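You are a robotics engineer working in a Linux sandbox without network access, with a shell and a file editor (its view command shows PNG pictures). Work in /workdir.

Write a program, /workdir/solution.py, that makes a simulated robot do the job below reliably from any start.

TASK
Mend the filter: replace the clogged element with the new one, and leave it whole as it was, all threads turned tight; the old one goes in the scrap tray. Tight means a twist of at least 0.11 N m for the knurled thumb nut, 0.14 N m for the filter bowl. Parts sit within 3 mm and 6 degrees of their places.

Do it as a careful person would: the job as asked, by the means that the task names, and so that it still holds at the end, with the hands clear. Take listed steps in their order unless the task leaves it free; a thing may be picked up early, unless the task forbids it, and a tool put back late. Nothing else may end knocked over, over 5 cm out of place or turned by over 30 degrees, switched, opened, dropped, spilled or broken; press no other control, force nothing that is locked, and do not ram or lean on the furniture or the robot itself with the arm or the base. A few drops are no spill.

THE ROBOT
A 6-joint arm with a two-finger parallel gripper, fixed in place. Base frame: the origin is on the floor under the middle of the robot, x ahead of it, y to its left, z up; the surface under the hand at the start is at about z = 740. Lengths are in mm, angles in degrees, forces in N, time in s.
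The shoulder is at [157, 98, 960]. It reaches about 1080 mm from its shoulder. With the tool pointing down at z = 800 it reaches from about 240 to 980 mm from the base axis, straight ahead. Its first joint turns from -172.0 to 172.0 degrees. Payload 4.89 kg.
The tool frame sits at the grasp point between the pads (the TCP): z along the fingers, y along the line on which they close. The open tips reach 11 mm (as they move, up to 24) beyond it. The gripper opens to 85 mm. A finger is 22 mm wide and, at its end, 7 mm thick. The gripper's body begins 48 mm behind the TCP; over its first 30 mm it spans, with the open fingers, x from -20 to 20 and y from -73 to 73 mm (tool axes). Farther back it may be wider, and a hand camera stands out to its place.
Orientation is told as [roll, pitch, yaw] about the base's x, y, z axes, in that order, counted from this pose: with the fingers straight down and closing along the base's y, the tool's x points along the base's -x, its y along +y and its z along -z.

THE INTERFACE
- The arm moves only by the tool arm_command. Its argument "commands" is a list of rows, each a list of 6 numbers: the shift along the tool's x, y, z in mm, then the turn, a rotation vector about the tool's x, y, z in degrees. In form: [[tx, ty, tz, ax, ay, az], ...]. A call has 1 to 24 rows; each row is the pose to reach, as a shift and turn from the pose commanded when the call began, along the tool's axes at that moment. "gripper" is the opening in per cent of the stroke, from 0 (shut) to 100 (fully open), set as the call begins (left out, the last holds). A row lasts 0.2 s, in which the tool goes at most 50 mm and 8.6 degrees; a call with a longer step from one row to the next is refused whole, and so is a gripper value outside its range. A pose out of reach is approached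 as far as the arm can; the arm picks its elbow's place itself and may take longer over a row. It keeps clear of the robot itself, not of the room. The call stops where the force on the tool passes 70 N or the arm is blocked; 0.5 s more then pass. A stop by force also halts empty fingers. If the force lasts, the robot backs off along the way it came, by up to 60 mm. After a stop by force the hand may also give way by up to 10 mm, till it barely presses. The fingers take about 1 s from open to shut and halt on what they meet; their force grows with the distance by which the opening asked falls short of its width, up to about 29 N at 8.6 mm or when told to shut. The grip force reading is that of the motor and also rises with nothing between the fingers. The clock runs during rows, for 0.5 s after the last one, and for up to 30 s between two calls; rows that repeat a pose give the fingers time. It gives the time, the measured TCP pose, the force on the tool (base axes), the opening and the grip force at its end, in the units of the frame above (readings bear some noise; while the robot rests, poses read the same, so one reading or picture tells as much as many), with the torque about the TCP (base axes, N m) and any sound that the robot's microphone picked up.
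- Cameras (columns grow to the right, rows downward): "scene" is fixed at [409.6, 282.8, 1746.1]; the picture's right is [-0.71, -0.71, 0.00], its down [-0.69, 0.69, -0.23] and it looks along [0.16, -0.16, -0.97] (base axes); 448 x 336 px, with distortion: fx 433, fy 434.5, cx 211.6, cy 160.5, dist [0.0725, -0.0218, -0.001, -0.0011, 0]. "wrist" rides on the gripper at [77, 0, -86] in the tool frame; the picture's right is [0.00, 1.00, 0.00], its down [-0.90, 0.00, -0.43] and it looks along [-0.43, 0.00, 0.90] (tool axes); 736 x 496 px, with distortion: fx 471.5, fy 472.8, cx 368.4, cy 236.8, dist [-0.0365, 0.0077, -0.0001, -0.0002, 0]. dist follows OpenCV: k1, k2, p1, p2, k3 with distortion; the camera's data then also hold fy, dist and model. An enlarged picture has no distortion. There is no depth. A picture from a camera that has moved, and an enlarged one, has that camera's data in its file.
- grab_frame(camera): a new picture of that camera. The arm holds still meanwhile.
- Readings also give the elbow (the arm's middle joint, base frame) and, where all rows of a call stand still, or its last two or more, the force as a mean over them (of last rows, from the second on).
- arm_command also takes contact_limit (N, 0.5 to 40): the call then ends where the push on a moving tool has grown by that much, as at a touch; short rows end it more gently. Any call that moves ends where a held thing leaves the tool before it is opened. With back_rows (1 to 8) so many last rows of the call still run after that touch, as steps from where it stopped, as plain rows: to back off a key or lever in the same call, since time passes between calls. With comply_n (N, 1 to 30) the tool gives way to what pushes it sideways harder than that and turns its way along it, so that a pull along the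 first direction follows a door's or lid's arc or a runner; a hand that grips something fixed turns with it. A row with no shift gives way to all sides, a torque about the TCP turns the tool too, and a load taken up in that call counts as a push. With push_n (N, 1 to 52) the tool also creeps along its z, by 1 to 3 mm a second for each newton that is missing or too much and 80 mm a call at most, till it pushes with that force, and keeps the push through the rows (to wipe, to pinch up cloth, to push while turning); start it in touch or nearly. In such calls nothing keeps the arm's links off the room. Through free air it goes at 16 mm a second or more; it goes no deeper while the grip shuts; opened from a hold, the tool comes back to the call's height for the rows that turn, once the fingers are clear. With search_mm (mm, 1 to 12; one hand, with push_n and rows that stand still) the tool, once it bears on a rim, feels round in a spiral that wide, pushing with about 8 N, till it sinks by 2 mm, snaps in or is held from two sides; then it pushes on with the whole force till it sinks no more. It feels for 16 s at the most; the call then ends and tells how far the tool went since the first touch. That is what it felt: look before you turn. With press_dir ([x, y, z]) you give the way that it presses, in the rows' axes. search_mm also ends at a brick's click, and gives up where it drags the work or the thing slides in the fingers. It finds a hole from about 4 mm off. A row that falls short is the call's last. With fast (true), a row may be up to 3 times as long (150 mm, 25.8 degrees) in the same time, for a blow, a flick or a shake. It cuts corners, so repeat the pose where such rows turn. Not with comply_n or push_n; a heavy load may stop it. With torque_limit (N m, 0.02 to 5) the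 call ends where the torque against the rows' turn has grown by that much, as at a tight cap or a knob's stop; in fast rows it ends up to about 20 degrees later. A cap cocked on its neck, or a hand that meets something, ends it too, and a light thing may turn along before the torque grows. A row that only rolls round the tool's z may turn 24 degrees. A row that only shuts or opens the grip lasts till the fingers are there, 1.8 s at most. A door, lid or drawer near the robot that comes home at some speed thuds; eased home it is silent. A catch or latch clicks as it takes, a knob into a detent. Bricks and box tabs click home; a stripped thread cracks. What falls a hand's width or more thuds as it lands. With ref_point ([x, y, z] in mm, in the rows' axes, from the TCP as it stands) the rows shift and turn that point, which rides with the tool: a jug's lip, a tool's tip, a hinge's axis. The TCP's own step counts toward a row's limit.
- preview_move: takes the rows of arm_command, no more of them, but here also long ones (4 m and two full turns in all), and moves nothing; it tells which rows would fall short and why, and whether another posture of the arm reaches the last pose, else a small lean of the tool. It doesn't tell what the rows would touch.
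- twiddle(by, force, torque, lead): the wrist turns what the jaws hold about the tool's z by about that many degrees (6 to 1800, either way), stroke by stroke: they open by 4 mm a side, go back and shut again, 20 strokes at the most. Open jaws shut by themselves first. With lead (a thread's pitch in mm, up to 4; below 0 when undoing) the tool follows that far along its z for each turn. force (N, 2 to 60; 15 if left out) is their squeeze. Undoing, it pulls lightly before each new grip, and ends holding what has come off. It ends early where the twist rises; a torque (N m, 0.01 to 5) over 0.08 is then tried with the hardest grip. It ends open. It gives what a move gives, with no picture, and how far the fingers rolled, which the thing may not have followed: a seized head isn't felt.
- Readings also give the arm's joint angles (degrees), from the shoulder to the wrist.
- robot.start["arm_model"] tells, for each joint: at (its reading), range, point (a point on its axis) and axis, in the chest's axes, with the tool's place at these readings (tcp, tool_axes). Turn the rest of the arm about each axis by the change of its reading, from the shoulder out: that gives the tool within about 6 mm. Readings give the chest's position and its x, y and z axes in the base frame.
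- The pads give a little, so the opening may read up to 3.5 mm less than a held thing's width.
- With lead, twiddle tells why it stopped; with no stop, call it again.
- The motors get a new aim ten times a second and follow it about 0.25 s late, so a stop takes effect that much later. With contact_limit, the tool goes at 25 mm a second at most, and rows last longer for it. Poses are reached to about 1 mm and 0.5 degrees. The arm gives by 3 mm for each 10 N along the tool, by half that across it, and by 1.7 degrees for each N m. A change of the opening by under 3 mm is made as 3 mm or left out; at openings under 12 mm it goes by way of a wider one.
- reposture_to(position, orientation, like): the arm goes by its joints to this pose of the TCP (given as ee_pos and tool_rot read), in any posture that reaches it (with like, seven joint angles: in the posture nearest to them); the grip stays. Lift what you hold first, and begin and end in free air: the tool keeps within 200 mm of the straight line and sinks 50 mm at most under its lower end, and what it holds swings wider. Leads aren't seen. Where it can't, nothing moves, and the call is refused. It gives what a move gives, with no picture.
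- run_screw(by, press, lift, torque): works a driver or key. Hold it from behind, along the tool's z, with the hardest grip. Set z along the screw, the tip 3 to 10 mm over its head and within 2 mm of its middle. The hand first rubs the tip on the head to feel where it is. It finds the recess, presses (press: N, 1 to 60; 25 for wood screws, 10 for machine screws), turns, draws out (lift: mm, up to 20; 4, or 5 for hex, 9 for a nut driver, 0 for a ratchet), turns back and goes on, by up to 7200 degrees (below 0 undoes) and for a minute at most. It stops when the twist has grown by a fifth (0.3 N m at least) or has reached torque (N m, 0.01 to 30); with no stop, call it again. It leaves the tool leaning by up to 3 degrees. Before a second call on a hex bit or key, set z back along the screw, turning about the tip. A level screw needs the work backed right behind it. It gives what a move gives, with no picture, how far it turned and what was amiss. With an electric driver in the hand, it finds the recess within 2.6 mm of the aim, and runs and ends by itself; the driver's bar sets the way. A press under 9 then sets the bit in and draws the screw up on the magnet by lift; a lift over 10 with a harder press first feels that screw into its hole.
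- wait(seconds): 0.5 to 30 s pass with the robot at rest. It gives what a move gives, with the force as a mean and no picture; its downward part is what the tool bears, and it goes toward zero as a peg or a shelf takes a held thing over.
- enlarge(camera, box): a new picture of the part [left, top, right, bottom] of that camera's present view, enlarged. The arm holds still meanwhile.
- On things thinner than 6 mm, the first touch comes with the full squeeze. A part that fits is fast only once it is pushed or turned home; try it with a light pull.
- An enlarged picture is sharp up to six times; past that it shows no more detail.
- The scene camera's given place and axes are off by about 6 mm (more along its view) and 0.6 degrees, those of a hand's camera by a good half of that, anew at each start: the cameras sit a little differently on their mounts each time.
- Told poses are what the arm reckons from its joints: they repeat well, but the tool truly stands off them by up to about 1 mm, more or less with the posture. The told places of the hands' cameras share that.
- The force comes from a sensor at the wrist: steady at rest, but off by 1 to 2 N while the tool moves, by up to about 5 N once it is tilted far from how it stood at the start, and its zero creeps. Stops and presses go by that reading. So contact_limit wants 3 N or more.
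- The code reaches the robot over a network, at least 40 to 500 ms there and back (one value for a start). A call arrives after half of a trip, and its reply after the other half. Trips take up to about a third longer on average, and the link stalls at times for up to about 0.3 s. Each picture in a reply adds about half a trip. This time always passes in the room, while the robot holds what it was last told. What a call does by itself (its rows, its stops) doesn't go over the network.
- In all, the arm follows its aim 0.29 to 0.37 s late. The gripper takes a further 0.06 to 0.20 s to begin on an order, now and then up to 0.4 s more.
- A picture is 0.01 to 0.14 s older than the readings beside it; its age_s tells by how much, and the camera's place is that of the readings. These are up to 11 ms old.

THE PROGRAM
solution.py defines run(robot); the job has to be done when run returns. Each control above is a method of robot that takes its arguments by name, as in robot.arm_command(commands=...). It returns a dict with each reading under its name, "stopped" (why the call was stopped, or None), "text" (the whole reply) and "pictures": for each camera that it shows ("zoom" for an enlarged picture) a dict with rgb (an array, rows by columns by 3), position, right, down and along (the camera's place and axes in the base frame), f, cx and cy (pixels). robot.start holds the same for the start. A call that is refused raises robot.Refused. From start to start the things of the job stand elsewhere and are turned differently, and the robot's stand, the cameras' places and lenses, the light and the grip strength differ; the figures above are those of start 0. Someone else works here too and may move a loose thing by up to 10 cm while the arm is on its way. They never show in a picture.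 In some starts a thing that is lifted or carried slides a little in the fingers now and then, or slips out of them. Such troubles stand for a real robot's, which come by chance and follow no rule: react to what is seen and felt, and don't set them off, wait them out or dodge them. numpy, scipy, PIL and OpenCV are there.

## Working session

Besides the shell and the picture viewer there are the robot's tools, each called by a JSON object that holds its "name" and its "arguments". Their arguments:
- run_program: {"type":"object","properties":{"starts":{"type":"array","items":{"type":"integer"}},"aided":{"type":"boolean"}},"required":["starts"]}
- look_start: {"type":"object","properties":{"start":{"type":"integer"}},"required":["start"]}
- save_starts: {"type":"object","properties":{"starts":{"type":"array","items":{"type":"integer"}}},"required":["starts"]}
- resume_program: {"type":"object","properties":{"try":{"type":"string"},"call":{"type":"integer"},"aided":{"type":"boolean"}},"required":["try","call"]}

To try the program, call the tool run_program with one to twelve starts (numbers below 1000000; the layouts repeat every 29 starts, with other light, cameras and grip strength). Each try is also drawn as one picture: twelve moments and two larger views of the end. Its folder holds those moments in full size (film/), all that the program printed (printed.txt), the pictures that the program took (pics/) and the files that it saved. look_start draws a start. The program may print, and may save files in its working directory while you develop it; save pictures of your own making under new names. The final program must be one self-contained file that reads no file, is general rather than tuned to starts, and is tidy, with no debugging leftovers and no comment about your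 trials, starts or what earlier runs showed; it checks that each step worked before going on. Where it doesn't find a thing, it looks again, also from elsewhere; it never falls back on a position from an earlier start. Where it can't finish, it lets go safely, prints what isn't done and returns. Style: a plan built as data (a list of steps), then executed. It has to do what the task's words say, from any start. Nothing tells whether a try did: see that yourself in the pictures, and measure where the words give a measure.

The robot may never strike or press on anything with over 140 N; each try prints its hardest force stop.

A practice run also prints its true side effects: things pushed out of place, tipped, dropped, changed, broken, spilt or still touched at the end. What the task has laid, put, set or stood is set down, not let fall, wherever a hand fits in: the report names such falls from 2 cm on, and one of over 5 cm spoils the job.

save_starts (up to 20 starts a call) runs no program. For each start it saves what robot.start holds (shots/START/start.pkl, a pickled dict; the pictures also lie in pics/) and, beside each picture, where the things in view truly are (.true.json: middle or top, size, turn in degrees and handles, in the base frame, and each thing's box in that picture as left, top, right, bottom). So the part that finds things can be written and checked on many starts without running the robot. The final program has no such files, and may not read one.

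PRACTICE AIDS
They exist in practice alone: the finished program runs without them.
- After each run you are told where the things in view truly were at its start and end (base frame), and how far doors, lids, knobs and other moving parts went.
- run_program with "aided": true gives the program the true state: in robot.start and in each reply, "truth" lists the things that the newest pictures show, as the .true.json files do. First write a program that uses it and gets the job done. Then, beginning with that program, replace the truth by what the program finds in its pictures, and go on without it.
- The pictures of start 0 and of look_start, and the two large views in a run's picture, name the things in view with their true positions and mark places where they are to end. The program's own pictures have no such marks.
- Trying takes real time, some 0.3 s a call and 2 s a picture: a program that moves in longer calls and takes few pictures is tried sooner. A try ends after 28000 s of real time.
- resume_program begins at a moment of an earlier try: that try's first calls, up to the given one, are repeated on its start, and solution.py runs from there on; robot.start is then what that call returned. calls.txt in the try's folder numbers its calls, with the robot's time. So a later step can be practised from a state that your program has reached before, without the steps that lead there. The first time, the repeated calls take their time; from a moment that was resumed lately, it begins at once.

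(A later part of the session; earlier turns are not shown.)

```bash
cd /workdir; sed -n 280,315p dev/p5_job.py; cat dev/spy.py dev/drop.py dev/ed.py lg.sh lq.sh; ls; ls runs 2>/dev/null | tail -30
```

```text
        self.close_on(part, pose, replace(aim, point=self.arm.hand.origin))
        self.balked = []
        self.go(self.arm.aim.raised(25), step=8)

    def lower_onto(self, aim, slack):
        """Lower the held part till it bears. True if it does so at `aim`, or at most `slack` higher."""
        highest = (aim.hand @ self.grasp).origin[2] + slack
        early = self.arm.aim.point[2] > aim.point[2] + 7 and self.feel(aim.raised(7), 2.5)
        if not (early or self.feel(aim.raised(-6), 1.0)):
            raise Trouble(f"the {self.held.name} finds nothing to rest on")
        if self.held_pose().origin[2] > highest:
            self.look()
        return self.held_pose().origin[2] <= highest

    def leave(self, aim_for):
        """Rest the held part at the pose that `aim_for` gives, let it go and see where it is."""
        part = self.held
        self.travel(aim_for().raised(22))
        self.look()
        aim = aim_for()
        self.go(aim.raised(16))
        lowest = [aim.hand(points)[:, 2].min() for points in (self.grasp(part.body), hand_points(self.arm.opening))]
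        if not self.lower_onto(aim, 4.0 + lowest[0] - min(lowest)):
            raise Trouble(f"the {part.name} meets something above its place")
        self.bench.places[part] = self.let_go()
        self.rise()
        self.line_up(part, lambda: self.vantage(part))

    def lay_down(self):
        """Lay the held part on the open table with its top toward the robot, where it can be stood up."""
        part = self.held
        self.look_at_tray()
        spot = max(self.bench.open_table(), key=lambda spot: min(self.bench.room(spot[None] + 25 * UP, part), 90))

        def aim_for():
            pitch = self.lean - np.copysign(90, self.lean)


# ---- development wrapper: logs calls, keeps pictures with truth
import pickle as _pk, time as _time, traceback as _tb, sys as _sys, copy as _copy
class Spy:
    SKIP=('clock','ee_pos','tool_rot','contact_force','torque','gripper_width','grip_force','joint angles','elbow','chest position','chest axes',"joints allow a turn about the tool's z of",'mean force')
    def __init__(s, robot):
        s.r = robot; s.start = robot.start; s.Refused = robot.Refused; s.last = robot.start; s.n = 0; s.tag = ''; s.job = None; s.depth = 0; s.inhand = None
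        s.f = open('log.txt', 'w'); s.T = {}; s.note(robot.start)
        if 'wrist' not in s.start['pictures']:
            s.start = dict(s.start); s.start['pictures'] = robot.grab_frame(camera='wrist')['pictures']; s.n += 1
    def say(s, *a): print(' ' * s.depth, *a, file=s.f, flush=True)
    def note(s, r):
        for t in r.get('truth') or []:
            if 'centre' not in t or 'yaw' not in t or 'mailer' in t['name']: continue
            o = s.T.get(t['name'])
            if o is None or np.abs(np.subtract(o['centre'], t['centre'])).max() > 0.5 or o['tilt'] != t['tilt']:
                s.say('      TRUE', t['name'], *[int(v) for v in t['centre']], 'yaw', int(t['yaw']), 'tilt', t['tilt'])
            s.T[t['name']] = t
            j = s.job
            if j is not None and j.held is not None and {'thumb nut': 'knurled thumb nut', 'baffle': 'baffle disc'}.get(j.held.name, j.held.name) == t["name"] and 'ee_pos' in r:
                h = Pose(np.array(r['ee_pos']), turn('xyz', r['tool_rot']) @ TOOL_DOWN); o = h.local(t['centre'])
                if s.inhand is None or s.inhand[0] is not j.held or np.abs(o - s.inhand[1]).max() > 2.2:
                    s.say('      SLID' if s.inhand and s.inhand[0] is j.held else '      HOLD', t['name'], np.round(o, 1), 'tilt', t['tilt']); s.inhand = (j.held, o)
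            elif j is not None and j.held is None: s.inhand = None
    def state(s):
        j = s.job
        if j is None: return None
        P = lambda p: None if p is None else (p.origin, p.axes)
        return dict(mount=j.mount.copy(), held=j.held and j.held.name, grasp=P(j.grasp), spun=j.spun, places={t.name: P(p) for t, p in j.bench.places.items()},
                    fitted=[p.name for p in j.bench.fitted], white=j.bench.table_colour, leaflet=j.bench.leaflet, hfc=P(j.hand_from_camera), width=j.arm.held_width)
    def __getattr__(s, name):
        def call(**k):
            r = getattr(s.r, name)(**k); s.n += 1
            if 'ee_pos' in r:
                s.last = r
                s.say(s.n, f"t{r['clock']:.0f}", *r['ee_pos'], 'r', *r['tool_rot'], 'F', *np.round(r.get('mean force', r['contact_force']), 1), 'T', r['torque'][2], 'w', r['gripper_width'],
                      *[l.split('; the commanded')[0].replace('the force on the tool changed by as much as was asked', 'touch') for l in r['text'].split('\n') if l.split(':')[0] not in s.SKIP])
            for cam, pic in r['pictures'].items():
                pic = dict(pic); pic['png'] = cv2.imencode('.png', pic.pop('rgb'))[1]
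                tag = s.tag + '_' + _sys._getframe(3).f_code.co_name if s.job else s.tag
                s.note(r)
                _pk.dump(dict(pic=pic, tag=tag, p=s.last['ee_pos'], rot=s.last['tool_rot'], w=s.last['gripper_width'], truth=r.get('truth'), T=dict(s.T), state=s.state()), open(f'snap_{s.n:03d}_{tag}.pkl', 'wb'))
                s.say(s.n, 'PIC', tag)
            s.note(r)
            return r
        return call
def _fmt(x):
    if isinstance(x, Thing): return x.name
    if isinstance(x, Pose): return f"[{x.origin[0]:.1f} {x.origin[1]:.1f} {x.origin[2]:.1f} tilt {x.tilt:.0f} yaw {heading(x.axes[:, 0] if x.tilt < 45 else x.axis):.0f}]"
    if isinstance(x, Aim): return f"<{x.point[0]:.1f} {x.point[1]:.1f} {x.point[2]:.1f} y{x.yaw:.0f} p{x.pitch:.1f}>"
    if isinstance(x, tuple): return '(' + ' '.join(map(_fmt, x)) + ')'
    if isinstance(x, (float, np.floating)): return f'{x:.2f}'
    if isinstance(x, View) or callable(x) or isinstance(x, list): return '.'
    return str(x)
def restore(job, st):
    things = {t.name: t for t in (HEAD, BOARD, TRAY, GUARD, BOWL, NUT, BAFFLE, OLD, NEW)}
    A = lambda p: Pose(np.array(p[0]), np.array(p[1]))
    job.mount = np.array(st['mount']); job.held = things.get(st['held']); job.grasp = st['grasp'] and A(st['grasp']); job.spun = st['spun']
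    job.bench.places = {things[n]: A(p) for n, p in st['places'].items()}; job.bench.fitted = [things[n] for n in st['fitted']]
    job.bench.table_colour = np.array(st['white']); job.bench.leaflet = np.array(st['leaflet']); job.arm.held_width = st['width']; job.hand_from_camera = A(st['hfc'])
def watch(robot):
    s = Spy(robot)
    def wrap_(cls, name, before=True, after=None):
        f = getattr(cls, name)
        def g(self, *a, **k):
            if before: s.say('>', name, *map(_fmt, a))
            s.depth += 1
            try: r = f(self, *a, **k)
            except Exception as e:
                s.say('!', name, repr(e)); raise
            finally: s.depth -= 1
            if after: s.say('<', name, *[_fmt(x) for x in after(self, a, r)])
            return r
        setattr(cls, name, g)
    for n in ('find', 'pick_up', 'set_down', 'unscrew', 'take_off', 'screw_on', 'tighten', 'push_home', 'recover', 'lay_down', 'drag', 'carry'): wrap_(Job, n)
    wrap_(Job, 'look', False)
    for n in ('offer', 'shows_fitted'): wrap_(Job, n, True, lambda j, a, r: [r])
    wrap_(Job, 'best_grasp', False, lambda j, a, r: [r[0], j.merit(r[0], a[0])])
    wrap_(Job, 'measure_grasp', False, lambda j, a, r: [j.held, *j.grasp.origin, 'lean', j.lean, 'match', a[0].match(j.held.shape, a[0].hand @ j.grasp)])
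    wrap_(Bench, 'sight', False, lambda b, a, r: [a[0], r, b.places.get(a[0]), b.score(a[0], b.places[a[0]], a[1]) if a[0] in b.places else None])
    wrap_(Bench, 'search', False, lambda b, a, r: [a[0], r])
    init = Job.__init__
    def init2(self, r): init(self, r); s.job = self
    Job.__init__ = init2
    co = carry_out
    def co2(job, name, action, *a):
        s.tag = (action.__name__ + '-' + (a[0].name.split()[-1 if a[0] not in (OLD, NEW) else 0] if a else '')); s.say('=====', name, 'at call', s.n, 'cpu', round(_time.process_time()), 'mount', np.round(job.mount * [1, 1, 1, 57.3, 57.3, 57.3], 2))
        _pk.dump(s.state(), open(f'state_{s.n:03d}.pkl', 'wb'))
        try: return co(job, name, action, *a)
        except Exception:
            s.say(_tb.format_exc()); raise
    globals()['carry_out'] = co2
    return s
_run = run
def run(robot):
    _run(watch(robot))

# ---- development only: lets parts go on the way, to exercise the recovery
_follow0 = Arm.follow
_D = {}
P_DROP = {GUARD: 0.4, BOWL: 0.4, NUT: 0.4, BAFFLE: 0.4, OLD: 0.4, NEW: 0.5}
def _follow(self, way, **k):
    job = _D['s'].job
    key = (job.held, _D['s'].tag)
    if job.held and self.held_width and flat_distance(way[0].point, way[-1].point) > 70 and key not in _D:
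        _D[key] = True
        if _D['rng'].random() < P_DROP[job.held]:
            n = int(_D['rng'].integers(1, len(way)))
            _follow0(self, way[:n], **k)
            h = round(job.held_pose().origin[2] - TABLE)
            _D['s'].say('#### DROP', job.held.name, n, len(way), h); print('DROP', job.held.name, _D['s'].n, 'from', h)
            w = self.held_width
            self.send([[0] * 6] * 3, opening=w + 4)
            self.held_width = w
            self.grip(0)
            way = way[n:]
    return _follow0(self, way, **k)
Arm.follow = _follow
def run(robot):
    _D['rng'] = np.random.default_rng(int(abs(np.sum(robot.start['pictures']['wrist']['rgb'].astype(int)))) + SEED)
    _D['s'] = watch(robot); _run(_D['s'])
SEED = 2
def sub(f,a,b):
    s=open(f).read(); assert s.count(a)==1,(f,s.count(a),a); open(f,'w').write(s.replace(a,b))
def between(f,a,b,new):
    s=open(f).read(); i=s.index(a); j=s.index(b,i+1) if b else len(s); open(f,'w').write(s[:i]+new+s[j:])
#!/bin/bash
# lg.sh RUN FROM TO [grep -v pattern]: log between call numbers
awk -v a=$2 -v b=$3 '{ if ($1 ~ /^[0-9]+$/) n=$1; if (n>=a && n<=b) print }' /workdir/runs/$1/log.txt | sed 's/^ *//' | cut -c1-140 | grep -v "${4:-zzzz}"
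#!/bin/bash
# lq.sh RUN FROM TO: short log (no plain moves, no searches)
./lg.sh $1 $2 $3 "PIC\|< search\|^[0-9]* t.* w [0-9.]*$" | cut -c1-${4:-125}
__pycache__
dev
dev_020
dev_024
lay.py
lg.sh
lq.sh
mk.sh
pics
runs
shots
solution.py
start0
023_start22
023_start23
023_start24
023_start25
023_start4
023_start8
024_start0
024_start1
024_start13
024_start15
024_start19
024_start26
024_start27
024_start28
024_start3
024_start5
024_start6
024_start7
025_start0
025_start1
025_start13
025_start15
025_start19
025_start26
025_start27
025_start28
025_start3
025_start5
025_start6
025_start7
```

```bash
cd /workdir; cat runs/025_start1/printed.txt | head -40; ./lq.sh 025_start1 0 2000 | grep -n "DROP" 
```

```text
DROP bowl guard 43 from 153
pull off the guard: the bowl guard meets something above its place
pull off the guard: the bowl guard meets something above its place
pull off the guard: the bowl guard meets something above its place
pull off the guard: it slipped out of the fingers
DROP filter bowl 127 from 153
unscrew the bowl: it slipped out of the fingers
lift off the baffle: it slipped out of the fingers
DROP clogged element 256 from 152
put the clogged element in the scrap tray: it slipped out of the fingers
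DROP baffle 316 from 114
fit the baffle: it slipped out of the fingers
screw the bowl tight: the filter bowl has slid in the fingers
screw the bowl tight: the filter bowl meets something above its place
screw the bowl tight: the filter bowl meets something above its place
DROP bowl guard 499 from 37
push the guard home: it slipped out of the fingers
push the guard home: the bowl guard has slid in the fingers
push the guard home: it slipped out of the fingers
push the guard home: it slipped out of the fingers
The filter is mended.
44:#### DROP bowl guard 3 24 153
146:#### DROP filter bowl 15 23 153
266:#### DROP clogged element 8 14 152
343:#### DROP baffle 25 32 114
551:#### DROP bowl guard 3 33 37
```

```bash
cd /workdir; ./lq.sh 025_start1 40 125 | head -110
```

```text
41 t80 706.0 167.6 870.1 r -0.1 0.0 0.0 F 0.3 -0.1 -1.0 T 0.0 w 56.3 heard: pop
TRUE bowl guard 707 168 848 yaw -80 tilt 0
HOLD bowl guard [-1.   0.4 22.1] tilt 0
TRUE bowl guard 706 167 935 yaw -80 tilt 0
> set_down .
TRUE bowl guard 710 212 935 yaw -80 tilt 0
#### DROP bowl guard 3 24 153
TRUE bowl guard 710 210 905 yaw -83 tilt 5
SLID bowl guard [-0.7 -1.9 51.8] tilt 5
TRUE bowl guard 710 209 905 yaw -83 tilt 5
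TRUE bowl guard 730 505 905 yaw -83 tilt 5
< measure_grasp bowl guard -0.48 0.04 76.98 lean 0.00 match 0.11
< sight service board True [725.8 438.9 740.0 tilt 0 yaw -62] 0.76
< sight new element True [719.7 363.7 752.2 tilt 1 yaw -0] 0.96
TRUE bowl guard 729 516 799 yaw -83 tilt 5
< measure_grasp bowl guard 2.50 0.13 91.75 lean -0.75 match 0.47
TRUE bowl guard 732 516 808 yaw -83 tilt 5
TRUE bowl guard 732 516 798 yaw -83 tilt 5
52 t102 730.3 519.5 848.3 r 0.0 -0.8 0.0 F 0.3 0.4 -0.2 T 0.02 w 56.0 stopped in row 6: touch
TRUE bowl guard 732 516 796 yaw -83 tilt 5
< measure_grasp bowl guard 2.50 0.13 91.72 lean -0.75 match 0.41
! set_down Trouble('the bowl guard meets something above its place')
> recover the bowl guard meets something above its place bowl guard
TRUE bowl guard 732 516 816 yaw -83 tilt 5
TRUE bowl guard 732 516 905 yaw -83 tilt 5
> set_down .
TRUE bowl guard 728 504 905 yaw -83 tilt 5
TRUE bowl guard 729 504 905 yaw -83 tilt 5
< measure_grasp bowl guard 2.50 0.13 91.77 lean -0.75 match 0.36
< sight service board True [725.8 438.7 740.0 tilt 0 yaw -63] 0.76
< sight new element True [719.7 363.5 752.2 tilt 1 yaw -0] 0.96
TRUE bowl guard 732 516 814 yaw -83 tilt 5
< measure_grasp bowl guard 2.50 0.14 91.75 lean -0.75 match 0.39
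TRUE bowl guard 732 516 808 yaw -83 tilt 5
TRUE bowl guard 732 516 798 yaw -83 tilt 5
62 t119 730.4 519.1 848.5 r 0.0 -0.8 0.0 F 0.3 0.3 0.5 T 0.01 w 56.0 stopped in row 6: touch
TRUE bowl guard 732 516 796 yaw -83 tilt 5
< measure_grasp bowl guard 2.50 0.17 91.75 lean -0.75 match 0.40
! set_down Trouble('the bowl guard meets something above its place')
> recover the bowl guard meets something above its place bowl guard
TRUE bowl guard 731 516 816 yaw -83 tilt 5
TRUE bowl guard 731 516 905 yaw -83 tilt 5
> set_down .
TRUE bowl guard 728 504 905 yaw -83 tilt 5
< measure_grasp bowl guard 2.49 0.13 91.72 lean -0.75 match 0.37
< sight service board True [725.7 438.9 740.0 tilt 0 yaw -63] 0.77
< sight new element True [719.6 363.6 752.2 tilt 1 yaw -0] 0.96
TRUE bowl guard 731 516 814 yaw -83 tilt 5
< measure_grasp bowl guard 2.49 0.07 91.77 lean -0.75 match 0.39
TRUE bowl guard 732 516 808 yaw -83 tilt 5
TRUE bowl guard 731 516 799 yaw -83 tilt 5
72 t137 730.4 519.3 848.3 r 0.0 -0.7 0.0 F 0.2 -0.1 0.3 T 0.02 w 56.0 stopped in row 6: touch
TRUE bowl guard 731 516 796 yaw -83 tilt 5
< measure_grasp bowl guard 2.50 0.12 91.73 lean -0.75 match 0.40
! set_down Trouble('the bowl guard meets something above its place')
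> recover the bowl guard meets something above its place bowl guard
TRUE bowl guard 731 516 816 yaw -83 tilt 5
TRUE bowl guard 731 516 905 yaw -83 tilt 5
> set_down .
TRUE bowl guard 729 504 905 yaw -83 tilt 5
TRUE bowl guard 728 504 905 yaw -83 tilt 5
< measure_grasp bowl guard 2.50 0.06 91.74 lean -0.75 match 0.39
< sight service board True [725.7 438.8 740.0 tilt 0 yaw -62] 0.78
< sight new element True [719.6 363.6 752.2 tilt 1 yaw -0] 0.96
78 t148 730.4 519.4 870.6 r 0.1 -0.7 0.0 F -0.3 0.4 -0.3 T 0.02 w 12.1 stopped in row 7: the held thing left the tool
TRUE bowl guard 730 514 796 yaw -84 tilt 4
SLID bowl guard [ 1.3 -5.5 74.6] tilt 4
! set_down Slipped('it slipped out of the fingers')
> recover it slipped out of the fingers bowl guard
> find bowl guard [729.0 519.6 752.0 tilt 0 yaw 0]
> pick_up bowl guard
< sight bowl guard True [729.6 516.4 753.9 tilt 0 yaw -0] 0.54
< sight new element True [719.6 363.8 752.2 tilt 1 yaw -0] 0.94
< best_grasp <729.6 516.4 817.9 y0 p0.0> 10.00
< sight bowl guard True [729.6 516.0 753.9 tilt 0 yaw 0] 0.55
TRUE bowl guard 730 511 796 yaw -84 tilt 1
TRUE bowl guard 730 511 821 yaw -84 tilt 1
HOLD bowl guard [-0.8 -0.3 22.1] tilt 1
> set_down .
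TRUE bowl guard 729 508 935 yaw -84 tilt 1
< measure_grasp bowl guard 0.17 0.16 63.27 lean -0.04 match 0.77
< sight service board True [725.7 438.9 740.0 tilt 0 yaw -63] 0.75
< sight new element True [719.7 363.5 752.2 tilt 1 yaw -0] 0.96
TRUE bowl guard 730 519 815 yaw -83 tilt 1
< measure_grasp bowl guard 0.15 0.23 63.28 lean -0.04 match 0.72
TRUE bowl guard 730 519 810 yaw -84 tilt 0
TRUE bowl guard 730 519 800 yaw -84 tilt 0
100 t190 729.2 519.0 815.7 r 0.2 0.0 -0.1 F 0.3 0.5 0.8 T 0.02 w 56.0 stopped in row 10: touch
TRUE bowl guard 730 519 794 yaw -84 tilt 0
< sight bowl guard True [729.0 519.2 752.3 tilt 1 yaw -0] 0.72
< sight new element True [719.5 363.5 752.2 tilt 1 yaw -0] 0.95
===== unscrew the bowl at call 104 cpu 8 mount [-0.95 -0.41 -3.03 -0.14 -0.19 -0.12]
> take_off filter bowl
TRUE baffle disc 707 168 839 yaw -80 tilt 0
< sight filter head True [706.6 168.1 740.0 tilt 0 yaw 100] 0.77
< sight new element True [720.5 363.0 752.2 tilt 1 yaw -0] 0.63
> unscrew filter bowl 852.00
TRUE filter bowl 707 168 834 yaw -120 tilt 0
TRUE filter bowl 707 168 836 yaw -160 tilt 0
TRUE filter bowl 706 168 837 yaw 160 tilt 0
TRUE filter bowl 706 168 839 yaw 160 tilt 0
TRUE filter bowl 706 168 847 yaw 160 tilt 1
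TRUE filter bowl 706 168 864 yaw 159 tilt 1
HOLD filter bowl [-0.7  0.2 21.7] tilt 1
```

```bash
cd /workdir; ./lq.sh 025_start1 395 640 | cut -c1-115 | head -260
```

```text
< sight filter head True [706.7 168.2 740.0 tilt 0 yaw 100] 0.80
< sight clogged element True [710.0 -12.2 744.1 tilt 1 yaw 160] 0.94
< shows_fitted True
===== screw the bowl tight at call 396 cpu 20 mount [-0.95 -0.41 -3.03 -0.14 -0.19 -0.12]
> pick_up filter bowl
< sight filter bowl True [688.5 424.5 753.9 tilt 1 yaw -0] 0.60
< sight bowl guard True [729.0 518.9 752.4 tilt 1 yaw -0] 0.64
< best_grasp <688.5 424.5 819.9 y0 p0.0> 10.00
< sight filter bowl True [688.5 424.3 753.7 tilt 1 yaw -0] 0.61
TRUE filter bowl 688 424 825 yaw 27 tilt 0
HOLD filter bowl [ 1.  -0.2 19.2] tilt 0
> offer filter bowl .
> carry <706.2 168.3 959.0 y164 p0.1>
TRUE filter bowl 696 232 907 yaw 143 tilt 5
SLID filter bowl [-8.2  1.9 42.7] tilt 5
TRUE filter bowl 698 169 916 yaw -180 tilt 4
TRUE filter bowl 698 168 899 yaw -179 tilt 4
< measure_grasp filter bowl 0.39 -0.08 80.72 lean 0.06 match 0.26
< sight filter head True [706.4 168.0 740.0 tilt 0 yaw 100] 0.88
< sight clogged element True [710.8 -12.4 744.0 tilt 1 yaw 160] 0.95
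! offer Trouble('the filter bowl has slid in the fingers')
> recover the filter bowl has slid in the fingers filter bowl
TRUE filter bowl 698 168 919 yaw -179 tilt 4
> set_down .
TRUE filter bowl 698 427 916 yaw 16 tilt 4
< measure_grasp filter bowl 0.40 -0.12 81.04 lean 0.06 match 0.23
< sight service board True [726.3 439.0 740.0 tilt 0 yaw -63] 0.73
< sight bowl guard True [728.9 518.9 752.4 tilt 1 yaw -0] 0.80
TRUE filter bowl 697 426 814 yaw 16 tilt 4
< measure_grasp filter bowl 0.40 -0.14 80.66 lean 0.06 match 0.23
TRUE filter bowl 698 427 808 yaw 16 tilt 4
417 t885 689.3 425.2 845.1 r 0.0 0.1 -0.2 F -0.4 1.6 0.2 T 0.02 w 49.1 stopped in row 4: touch
TRUE filter bowl 697 427 802 yaw 16 tilt 4
< measure_grasp filter bowl 0.40 -0.40 78.89 lean 0.06 match 0.21
! set_down Trouble('the filter bowl meets something above its place')
> recover the filter bowl meets something above its place filter bowl
TRUE filter bowl 697 427 822 yaw 16 tilt 4
TRUE filter bowl 697 427 916 yaw 16 tilt 4
> offer filter bowl .
TRUE filter bowl 699 168 916 yaw -179 tilt 4
TRUE filter bowl 698 167 912 yaw -180 tilt 4
TRUE filter bowl 698 168 912 yaw -180 tilt 4
< measure_grasp filter bowl 0.40 -0.58 78.92 lean 0.06 match 0.25
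< sight filter head True [706.1 167.9 740.0 tilt 0 yaw 100] 0.87
< sight clogged element True [710.5 -12.5 744.0 tilt 1 yaw 160] 0.94
TRUE filter bowl 698 168 900 yaw 179 tilt 4
425 t903 706.4 167.8 936.0 r -0.1 0.2 163.4 F 0.2 0.8 0.3 T 0.02 w 49.1 stopped in row 5: touch
TRUE filter bowl 698 168 893 yaw 179 tilt 4
< measure_grasp filter bowl 0.39 -0.74 78.96 lean 0.06 match 0.28
427 t905 706.4 167.7 936.0 r -0.1 0.2 163.4 F -0.1 0.8 0.7 T 0.01 w 49.1 stopped in row 3: touch
< measure_grasp filter bowl 0.38 -0.74 78.96 lean 0.06 match 0.28
429 t921 710.6 168.0 884.2 r -1.5 0.5 164.0 F -0.0 1.5 2.0 T 0.04 w 49.1 the tool went since the first touch: [4.8,
TRUE filter bowl 705 169 841 yaw 180 tilt 4
430 t923 710.7 168.1 882.8 r -0.8 0.7 163.9 F 2.5 1.0 -2.0 T 0.02 w 49.1 stopped in row 3: touch
TRUE filter bowl 705 169 840 yaw 180 tilt 4
< measure_grasp filter bowl -2.67 -0.74 89.51 lean -4.13 match 0.41
432 t924 710.9 168.8 883.8 r -0.3 0.6 163.8 F 2.4 2.0 -0.7 T -0.01 w 49.1 stopped in row 2: touch
TRUE filter bowl 705 169 841 yaw 180 tilt 4
< measure_grasp filter bowl -2.67 -0.67 89.45 lean -4.13 match 0.41
434 t939 712.6 165.0 878.6 r 1.1 0.5 163.3 F 0.7 0.2 3.4 T 0.0 w 48.8 the tool went since the first touch: [1.2, -4
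TRUE filter head 706 167 796 yaw -81 tilt 0
TRUE new element 706 167 815 yaw 45 tilt 0
TRUE baffle disc 706 167 839 yaw 85 tilt 180
TRUE knurled thumb nut 706 167 851 yaw -8 tilt 0
TRUE filter bowl 706 167 837 yaw 179 tilt 0
SLID filter bowl [-7.3 -0.8 41.5] tilt 0
435 t940 712.6 165.0 878.6 r 0.9 0.6 163.3 F -0.2 1.1 -0.6 T 0.01 w 48.8 stopped in row 1: touch
< measure_grasp filter bowl -8.91 -0.72 88.85 lean 0.51 match 0.60
437 t942 712.6 164.9 878.6 r 0.8 0.5 163.3 F 0.2 1.4 -0.2 T -0.02 w 48.8 stopped in row 2: touch
< measure_grasp filter bowl -8.91 -0.72 88.79 lean 0.51 match 0.61
439 t961 712.5 164.9 878.3 r -0.7 0.6 164.7 F 0.0 0.8 2.6 T -0.04 w 48.8 the tool went since the first touch: [-0.2
TRUE filter head 705 167 796 yaw -81 tilt 0
TRUE knurled thumb nut 705 167 851 yaw -7 tilt 0
TRUE filter bowl 705 167 837 yaw -180 tilt 0
! offer Trouble('the filter bowl meets something above its place')
> recover the filter bowl meets something above its place filter bowl
TRUE filter bowl 703 167 855 yaw -180 tilt 0
TRUE filter bowl 703 166 917 yaw -180 tilt 1
> set_down .
TRUE filter bowl 696 426 917 yaw 15 tilt 1
< measure_grasp filter bowl -8.91 -0.73 88.17 lean 0.51 match 0.52
< sight service board True [726.3 439.0 740.0 tilt 0 yaw -63] 0.73
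< sight bowl guard True [728.9 518.9 752.4 tilt 1 yaw -0] 0.81
TRUE filter bowl 687 426 823 yaw 15 tilt 1
< measure_grasp filter bowl -8.92 -0.77 88.26 lean 0.51 match 0.49
TRUE filter bowl 687 426 816 yaw 15 tilt 1
TRUE filter bowl 688 426 808 yaw 15 tilt 1
448 t982 680.4 426.1 842.7 r -0.1 0.8 -0.3 F -0.3 1.2 0.9 T 0.02 w 48.8 stopped in row 10: touch
TRUE filter bowl 688 426 801 yaw 15 tilt 1
TRUE filter bowl 688 427 801 yaw 14 tilt 0
< sight filter bowl True [687.8 426.4 754.1 tilt 2 yaw -1] 0.58
< sight bowl guard True [728.9 518.6 752.4 tilt 1 yaw -0] 0.82
> pick_up filter bowl
< sight filter bowl True [687.9 426.9 753.9 tilt 2 yaw -1] 0.60
< sight bowl guard True [728.8 518.7 752.4 tilt 1 yaw -0] 0.66
< best_grasp <687.9 426.9 819.9 y0 p0.0> 10.00
< sight filter bowl True [688.1 427.0 753.7 tilt 2 yaw -1] 0.62
TRUE filter bowl 688 426 801 yaw 14 tilt 0
TRUE filter bowl 688 426 825 yaw 14 tilt 0
HOLD filter bowl [ 0.5 -0.5 19. ] tilt 0
> offer filter bowl .
> carry <704.9 168.8 959.0 y164 p0.0>
TRUE filter bowl 702 227 931 yaw 142 tilt 0
TRUE filter bowl 706 168 940 yaw 179 tilt 1
TRUE filter bowl 706 168 940 yaw 179 tilt 0
TRUE filter bowl 706 168 924 yaw 179 tilt 0
< measure_grasp filter bowl 0.35 0.11 65.64 lean 0.04 match 0.70
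< sight filter head True [704.9 167.2 740.0 tilt 0 yaw 99] 0.88
< sight clogged element True [710.6 -12.3 744.0 tilt 1 yaw 160] 0.95
TRUE filter bowl 706 167 911 yaw 178 tilt 0
TRUE filter bowl 706 167 851 yaw 178 tilt 0
TRUE filter bowl 706 167 843 yaw 178 tilt 0
469 t1025 704.2 167.2 855.7 r 0.1 0.0 163.2 F -1.6 0.2 0.9 T 0.0 w 48.8 stopped in row 8: touch
TRUE filter bowl 705 167 837 yaw 178 tilt 0
< offer None
> screw_on filter bowl
TRUE filter bowl 705 167 836 yaw -2 tilt 0
TRUE filter bowl 705 167 835 yaw -142 tilt 0
TRUE filter bowl 705 167 833 yaw -103 tilt 0
480 t1066 704.9 166.9 853.2 r 0.0 -0.1 97.6 F -0.7 1.7 0.5 T -0.13 w 48.8 stopped in row 11: the torque grew by the
> tighten filter bowl
> shows_fitted filter bowl 2.50
< sight filter head True [705.1 167.2 740.0 tilt 0 yaw 99] 0.77
< sight clogged element True [709.7 -12.2 743.9 tilt 1 yaw 160] 0.94
< shows_fitted True
===== push the guard home at call 490 cpu 25 mount [-0.95 -0.41 -3.03 -0.14 -0.19 -0.12]
> pick_up bowl guard
< sight bowl guard True [728.8 519.2 752.3 tilt 1 yaw -0] 0.71
< best_grasp <728.8 519.2 816.3 y0 p0.0> 10.00
< sight bowl guard True [729.2 519.3 752.1 tilt 1 yaw -0] 0.81
TRUE bowl guard 730 520 794 yaw -84 tilt 0
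TRUE bowl guard 729 519 819 yaw -84 tilt 0
HOLD bowl guard [-0.1 -0.4 21.8] tilt 0
> offer bowl guard .
> carry <705.1 167.3 960.5 y99 p-0.1>
TRUE bowl guard 726 476 819 yaw -72 tilt 0
#### DROP bowl guard 3 33 37
TRUE bowl guard 727 476 796 yaw -75 tilt 0
SLID bowl guard [-0.9  0.  45. ] tilt 0
502 t1107 711.4 256.4 871.8 r 0.2 -0.1 73.7 F -0.6 1.0 -0.6 T 0.01 w 14.8 stopped in row 17: the held thing left th
TRUE bowl guard 712 283 788 yaw -21 tilt 16
SLID bowl guard [-25.6   6.6  83.9] tilt 16
! carry Slipped('it slipped out of the fingers')
! offer Slipped('it slipped out of the fingers')
> recover it slipped out of the fingers bowl guard
> find bowl guard [711.1 256.3 740.0 tilt 0 yaw 0]
> pick_up bowl guard
< sight bowl guard True [712.1 271.3 740.0 tilt 0 yaw 0] 0.30
< best_grasp <712.1 271.3 804.0 y30 p0.0> 9.70
< sight bowl guard True [713.8 274.6 740.0 tilt 0 yaw 0] 0.26
TRUE bowl guard 712 282 788 yaw -21 tilt 16
TRUE bowl guard 715 277 795 yaw -23 tilt 8
TRUE bowl guard 715 276 818 yaw -23 tilt 8
HOLD bowl guard [-2.  -0.  11.3] tilt 8
> offer bowl guard .
> carry <705.0 167.4 960.5 y129 p-0.2>
TRUE bowl guard 704 169 949 yaw 75 tilt 8
< measure_grasp bowl guard -7.47 0.15 52.85 lean 7.55 match 0.70
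< sight filter head True [704.9 167.1 740.0 tilt 0 yaw 99] 0.78
! offer Trouble('the bowl guard has slid in the fingers')
> recover the bowl guard has slid in the fingers bowl guard
> set_down .
523 t1152 720.2 388.0 957.4 r -0.4 0.2 45.5 F -0.6 0.9 0.1 T -0.01 w 5.6 heard: thud stopped in row 15: the held th
TRUE bowl guard 773 415 782 yaw -41 tilt 90
SLID bowl guard [-56.9 -17.5 175.3] tilt 90
! set_down Slipped('it slipped out of the fingers')
> recover it slipped out of the fingers bowl guard
> find bowl guard [725.5 393.0 754.0 tilt 0 yaw 0]
> pick_up bowl guard
< sight bowl guard True [744.9 383.9 781.9 tilt 90 yaw 49] 0.75
< best_grasp <771.7 414.4 789.9 y49 p0.0> 9.51
< best_grasp <771.7 414.4 789.9 y49 p0.0> 9.51
< sight bowl guard True [745.3 383.7 782.5 tilt 90 yaw 49] 0.74
TRUE bowl guard 773 415 807 yaw -41 tilt 90
HOLD bowl guard [-1.6 -0.3  7.8] tilt 90
> lay_down
> carry <709.7 -12.0 957.0 y0 p0.0>
536 t1178 752.7 281.7 836.3 r -0.1 0.0 33.4 F 0.2 0.9 -0.4 T -0.02 w 0.0 stopped in row 11: the held thing left the
TRUE bowl guard 754 277 768 yaw -63 tilt 90
SLID bowl guard [ 1.5 -4.5 68.3] tilt 90
! carry Slipped('it slipped out of the fingers')
! lay_down Slipped('it slipped out of the fingers')
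> recover it slipped out of the fingers bowl guard
> find bowl guard [718.8 259.3 740.0 tilt 0 yaw 0]
> pick_up bowl guard
< sight bowl guard True [790.2 296.0 768.0 tilt 93 yaw -152] 0.66
< best_grasp <754.4 277.0 774.0 y28 p0.0> 9.72
< best_grasp <754.4 277.0 774.0 y28 p0.0> 9.72
< sight bowl guard True [716.6 257.4 768.1 tilt 90 yaw 28] 0.70
TRUE bowl guard 754 277 793 yaw -63 tilt 90
HOLD bowl guard [-2.   0.   8.4] tilt 90
> lay_down
> carry <709.7 -12.0 957.0 y0 p0.0>
TRUE bowl guard 723 60 925 yaw -86 tilt 92
SLID bowl guard [-1.6 -0.8 10.6] tilt 92
TRUE bowl guard 711 -13 946 yaw -93 tilt 91
< measure_grasp bowl guard 39.82 0.19 10.27 lean -90.62 match 0.71
< sight scrap tray True [712.2 -14.2 740.0 tilt 0 yaw 51] 0.95
TRUE bowl guard 706 -265 947 yaw 43 tilt 91
TRUE bowl guard 706 -266 791 yaw 43 tilt 91
TRUE bowl guard 706 -265 791 yaw 43 tilt 91
< measure_grasp bowl guard 39.83 0.17 10.28 lean -90.62 match 0.65
TRUE bowl guard 705 -265 784 yaw 43 tilt 91
TRUE bowl guard 706 -265 775 yaw 43 tilt 91
560 t1229 707.0 -265.9 778.8 r 0.1 -0.8 135.2 F 0.1 1.3 0.0 T 0.02 w 56.0 stopped in row 10: touch
TRUE bowl guard 706 -265 768 yaw 44 tilt 91
TRUE bowl guard 705 -266 768 yaw 45 tilt 90
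SLID bowl guard [-1.2  1.5 10.9] tilt 90
< sight bowl guard True [735.7 -296.3 767.6 tilt 92 yaw 134] 0.71
> pick_up bowl guard
< sight bowl guard True [735.8 -296.2 767.5 tilt 92 yaw 134] 0.76
< best_grasp <689.7 -248.9 765.2 y-46 p-40.0> 9.54
< best_grasp <689.7 -248.9 765.2 y-46 p-40.0> 9.54
< sight bowl guard True [735.2 -295.7 767.9 tilt 90 yaw 135] 0.82
TRUE bowl guard 706 -266 768 yaw 45 tilt 90
TRUE bowl guard 706 -266 793 yaw 45 tilt 90
HOLD bowl guard [-19.    0.1  15.9] tilt 90
> set_down .
> carry <729.2 508.2 957.0 y-50 p0.0>
TRUE bowl guard 721 31 847 yaw 73 tilt 74
TRUE bowl guard 733 300 930 yaw 90 tilt 58
TRUE bowl guard 742 495 940 yaw 95 tilt 48
TRUE bowl guard 742 494 940 yaw 95 tilt 48
< measure_grasp bowl guard -48.54 0.03 45.91 lean 46.71 match 0.83
< sight service board True [725.6 439.1 740.0 tilt 0 yaw -63] 0.78
TRUE bowl guard 730 519 932 yaw 105 tilt 1
TRUE bowl guard 729 519 815 yaw 105 tilt 1
< measure_grasp bowl guard -48.48 0.03 45.87 lean 46.71 match 0.87
TRUE bowl guard 729 519 810 yaw 105 tilt 1
TRUE bowl guard 730 519 801 yaw 105 tilt 1
584 t1286 729.1 519.3 819.2 r 0.3 46.7 -49.5 F -0.7 3.2 0.4 T 0.16 w 56.0 stopped in row 10: touch
TRUE bowl guard 730 519 795 yaw 105 tilt 1
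TRUE bowl guard 730 519 794 yaw 106 tilt 0
< sight bowl guard True [729.2 519.0 752.4 tilt 1 yaw 130] 0.71
> pick_up bowl guard
< sight bowl guard True [729.2 519.1 752.3 tilt 1 yaw 130] 0.72
< best_grasp <729.2 519.1 816.3 y0 p0.0> 10.00
< sight bowl guard True [729.5 518.9 752.1 tilt 1 yaw 130] 0.82
TRUE bowl guard 730 520 794 yaw 106 tilt 0
TRUE bowl guard 730 520 818 yaw 106 tilt 0
HOLD bowl guard [-0.9  0.2 22.6] tilt 0
> offer bowl guard .
> carry <704.5 167.3 960.4 y-31 p-0.1>
TRUE bowl guard 711 240 894 yaw 82 tilt 0
TRUE bowl guard 706 167 938 yaw 75 tilt 1
TRUE bowl guard 706 167 938 yaw 75 tilt 0
< measure_grasp bowl guard -0.32 0.08 64.24 lean -0.14 match 0.83
< sight filter head True [705.3 166.9 740.0 tilt 0 yaw 99] 0.87
< sight clogged element True [710.1 -12.3 743.9 tilt 1 yaw 160] 0.93
TRUE bowl guard 705 166 926 yaw 74 tilt 0
TRUE bowl guard 705 167 868 yaw 74 tilt 0
TRUE bowl guard 706 167 836 yaw 75 tilt 0
604 t1332 704.9 167.2 851.7 r 0.3 -0.4 -31.3 F -0.4 0.9 0.3 T 0.0 w 56.3 stopped in row 10: touch
TRUE bowl guard 706 167 829 yaw 75 tilt 0
< offer None
> push_home bowl guard
608 t1341 705.6 167.0 894.9 r 0.0 0.2 -31.4 F 0.2 1.2 0.7 T 0.01 w 28.1 stopped in row 16: touch
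609 t1347 706.0 167.7 893.9 r 0.0 -0.1 -31.3 F 0.1 1.5 0.2 T 0.0 w 25.6 heard: snap stopped in row 19: touch
TRUE bowl guard 705 167 828 yaw 75 tilt 0
> shows_fitted bowl guard 2.50
```

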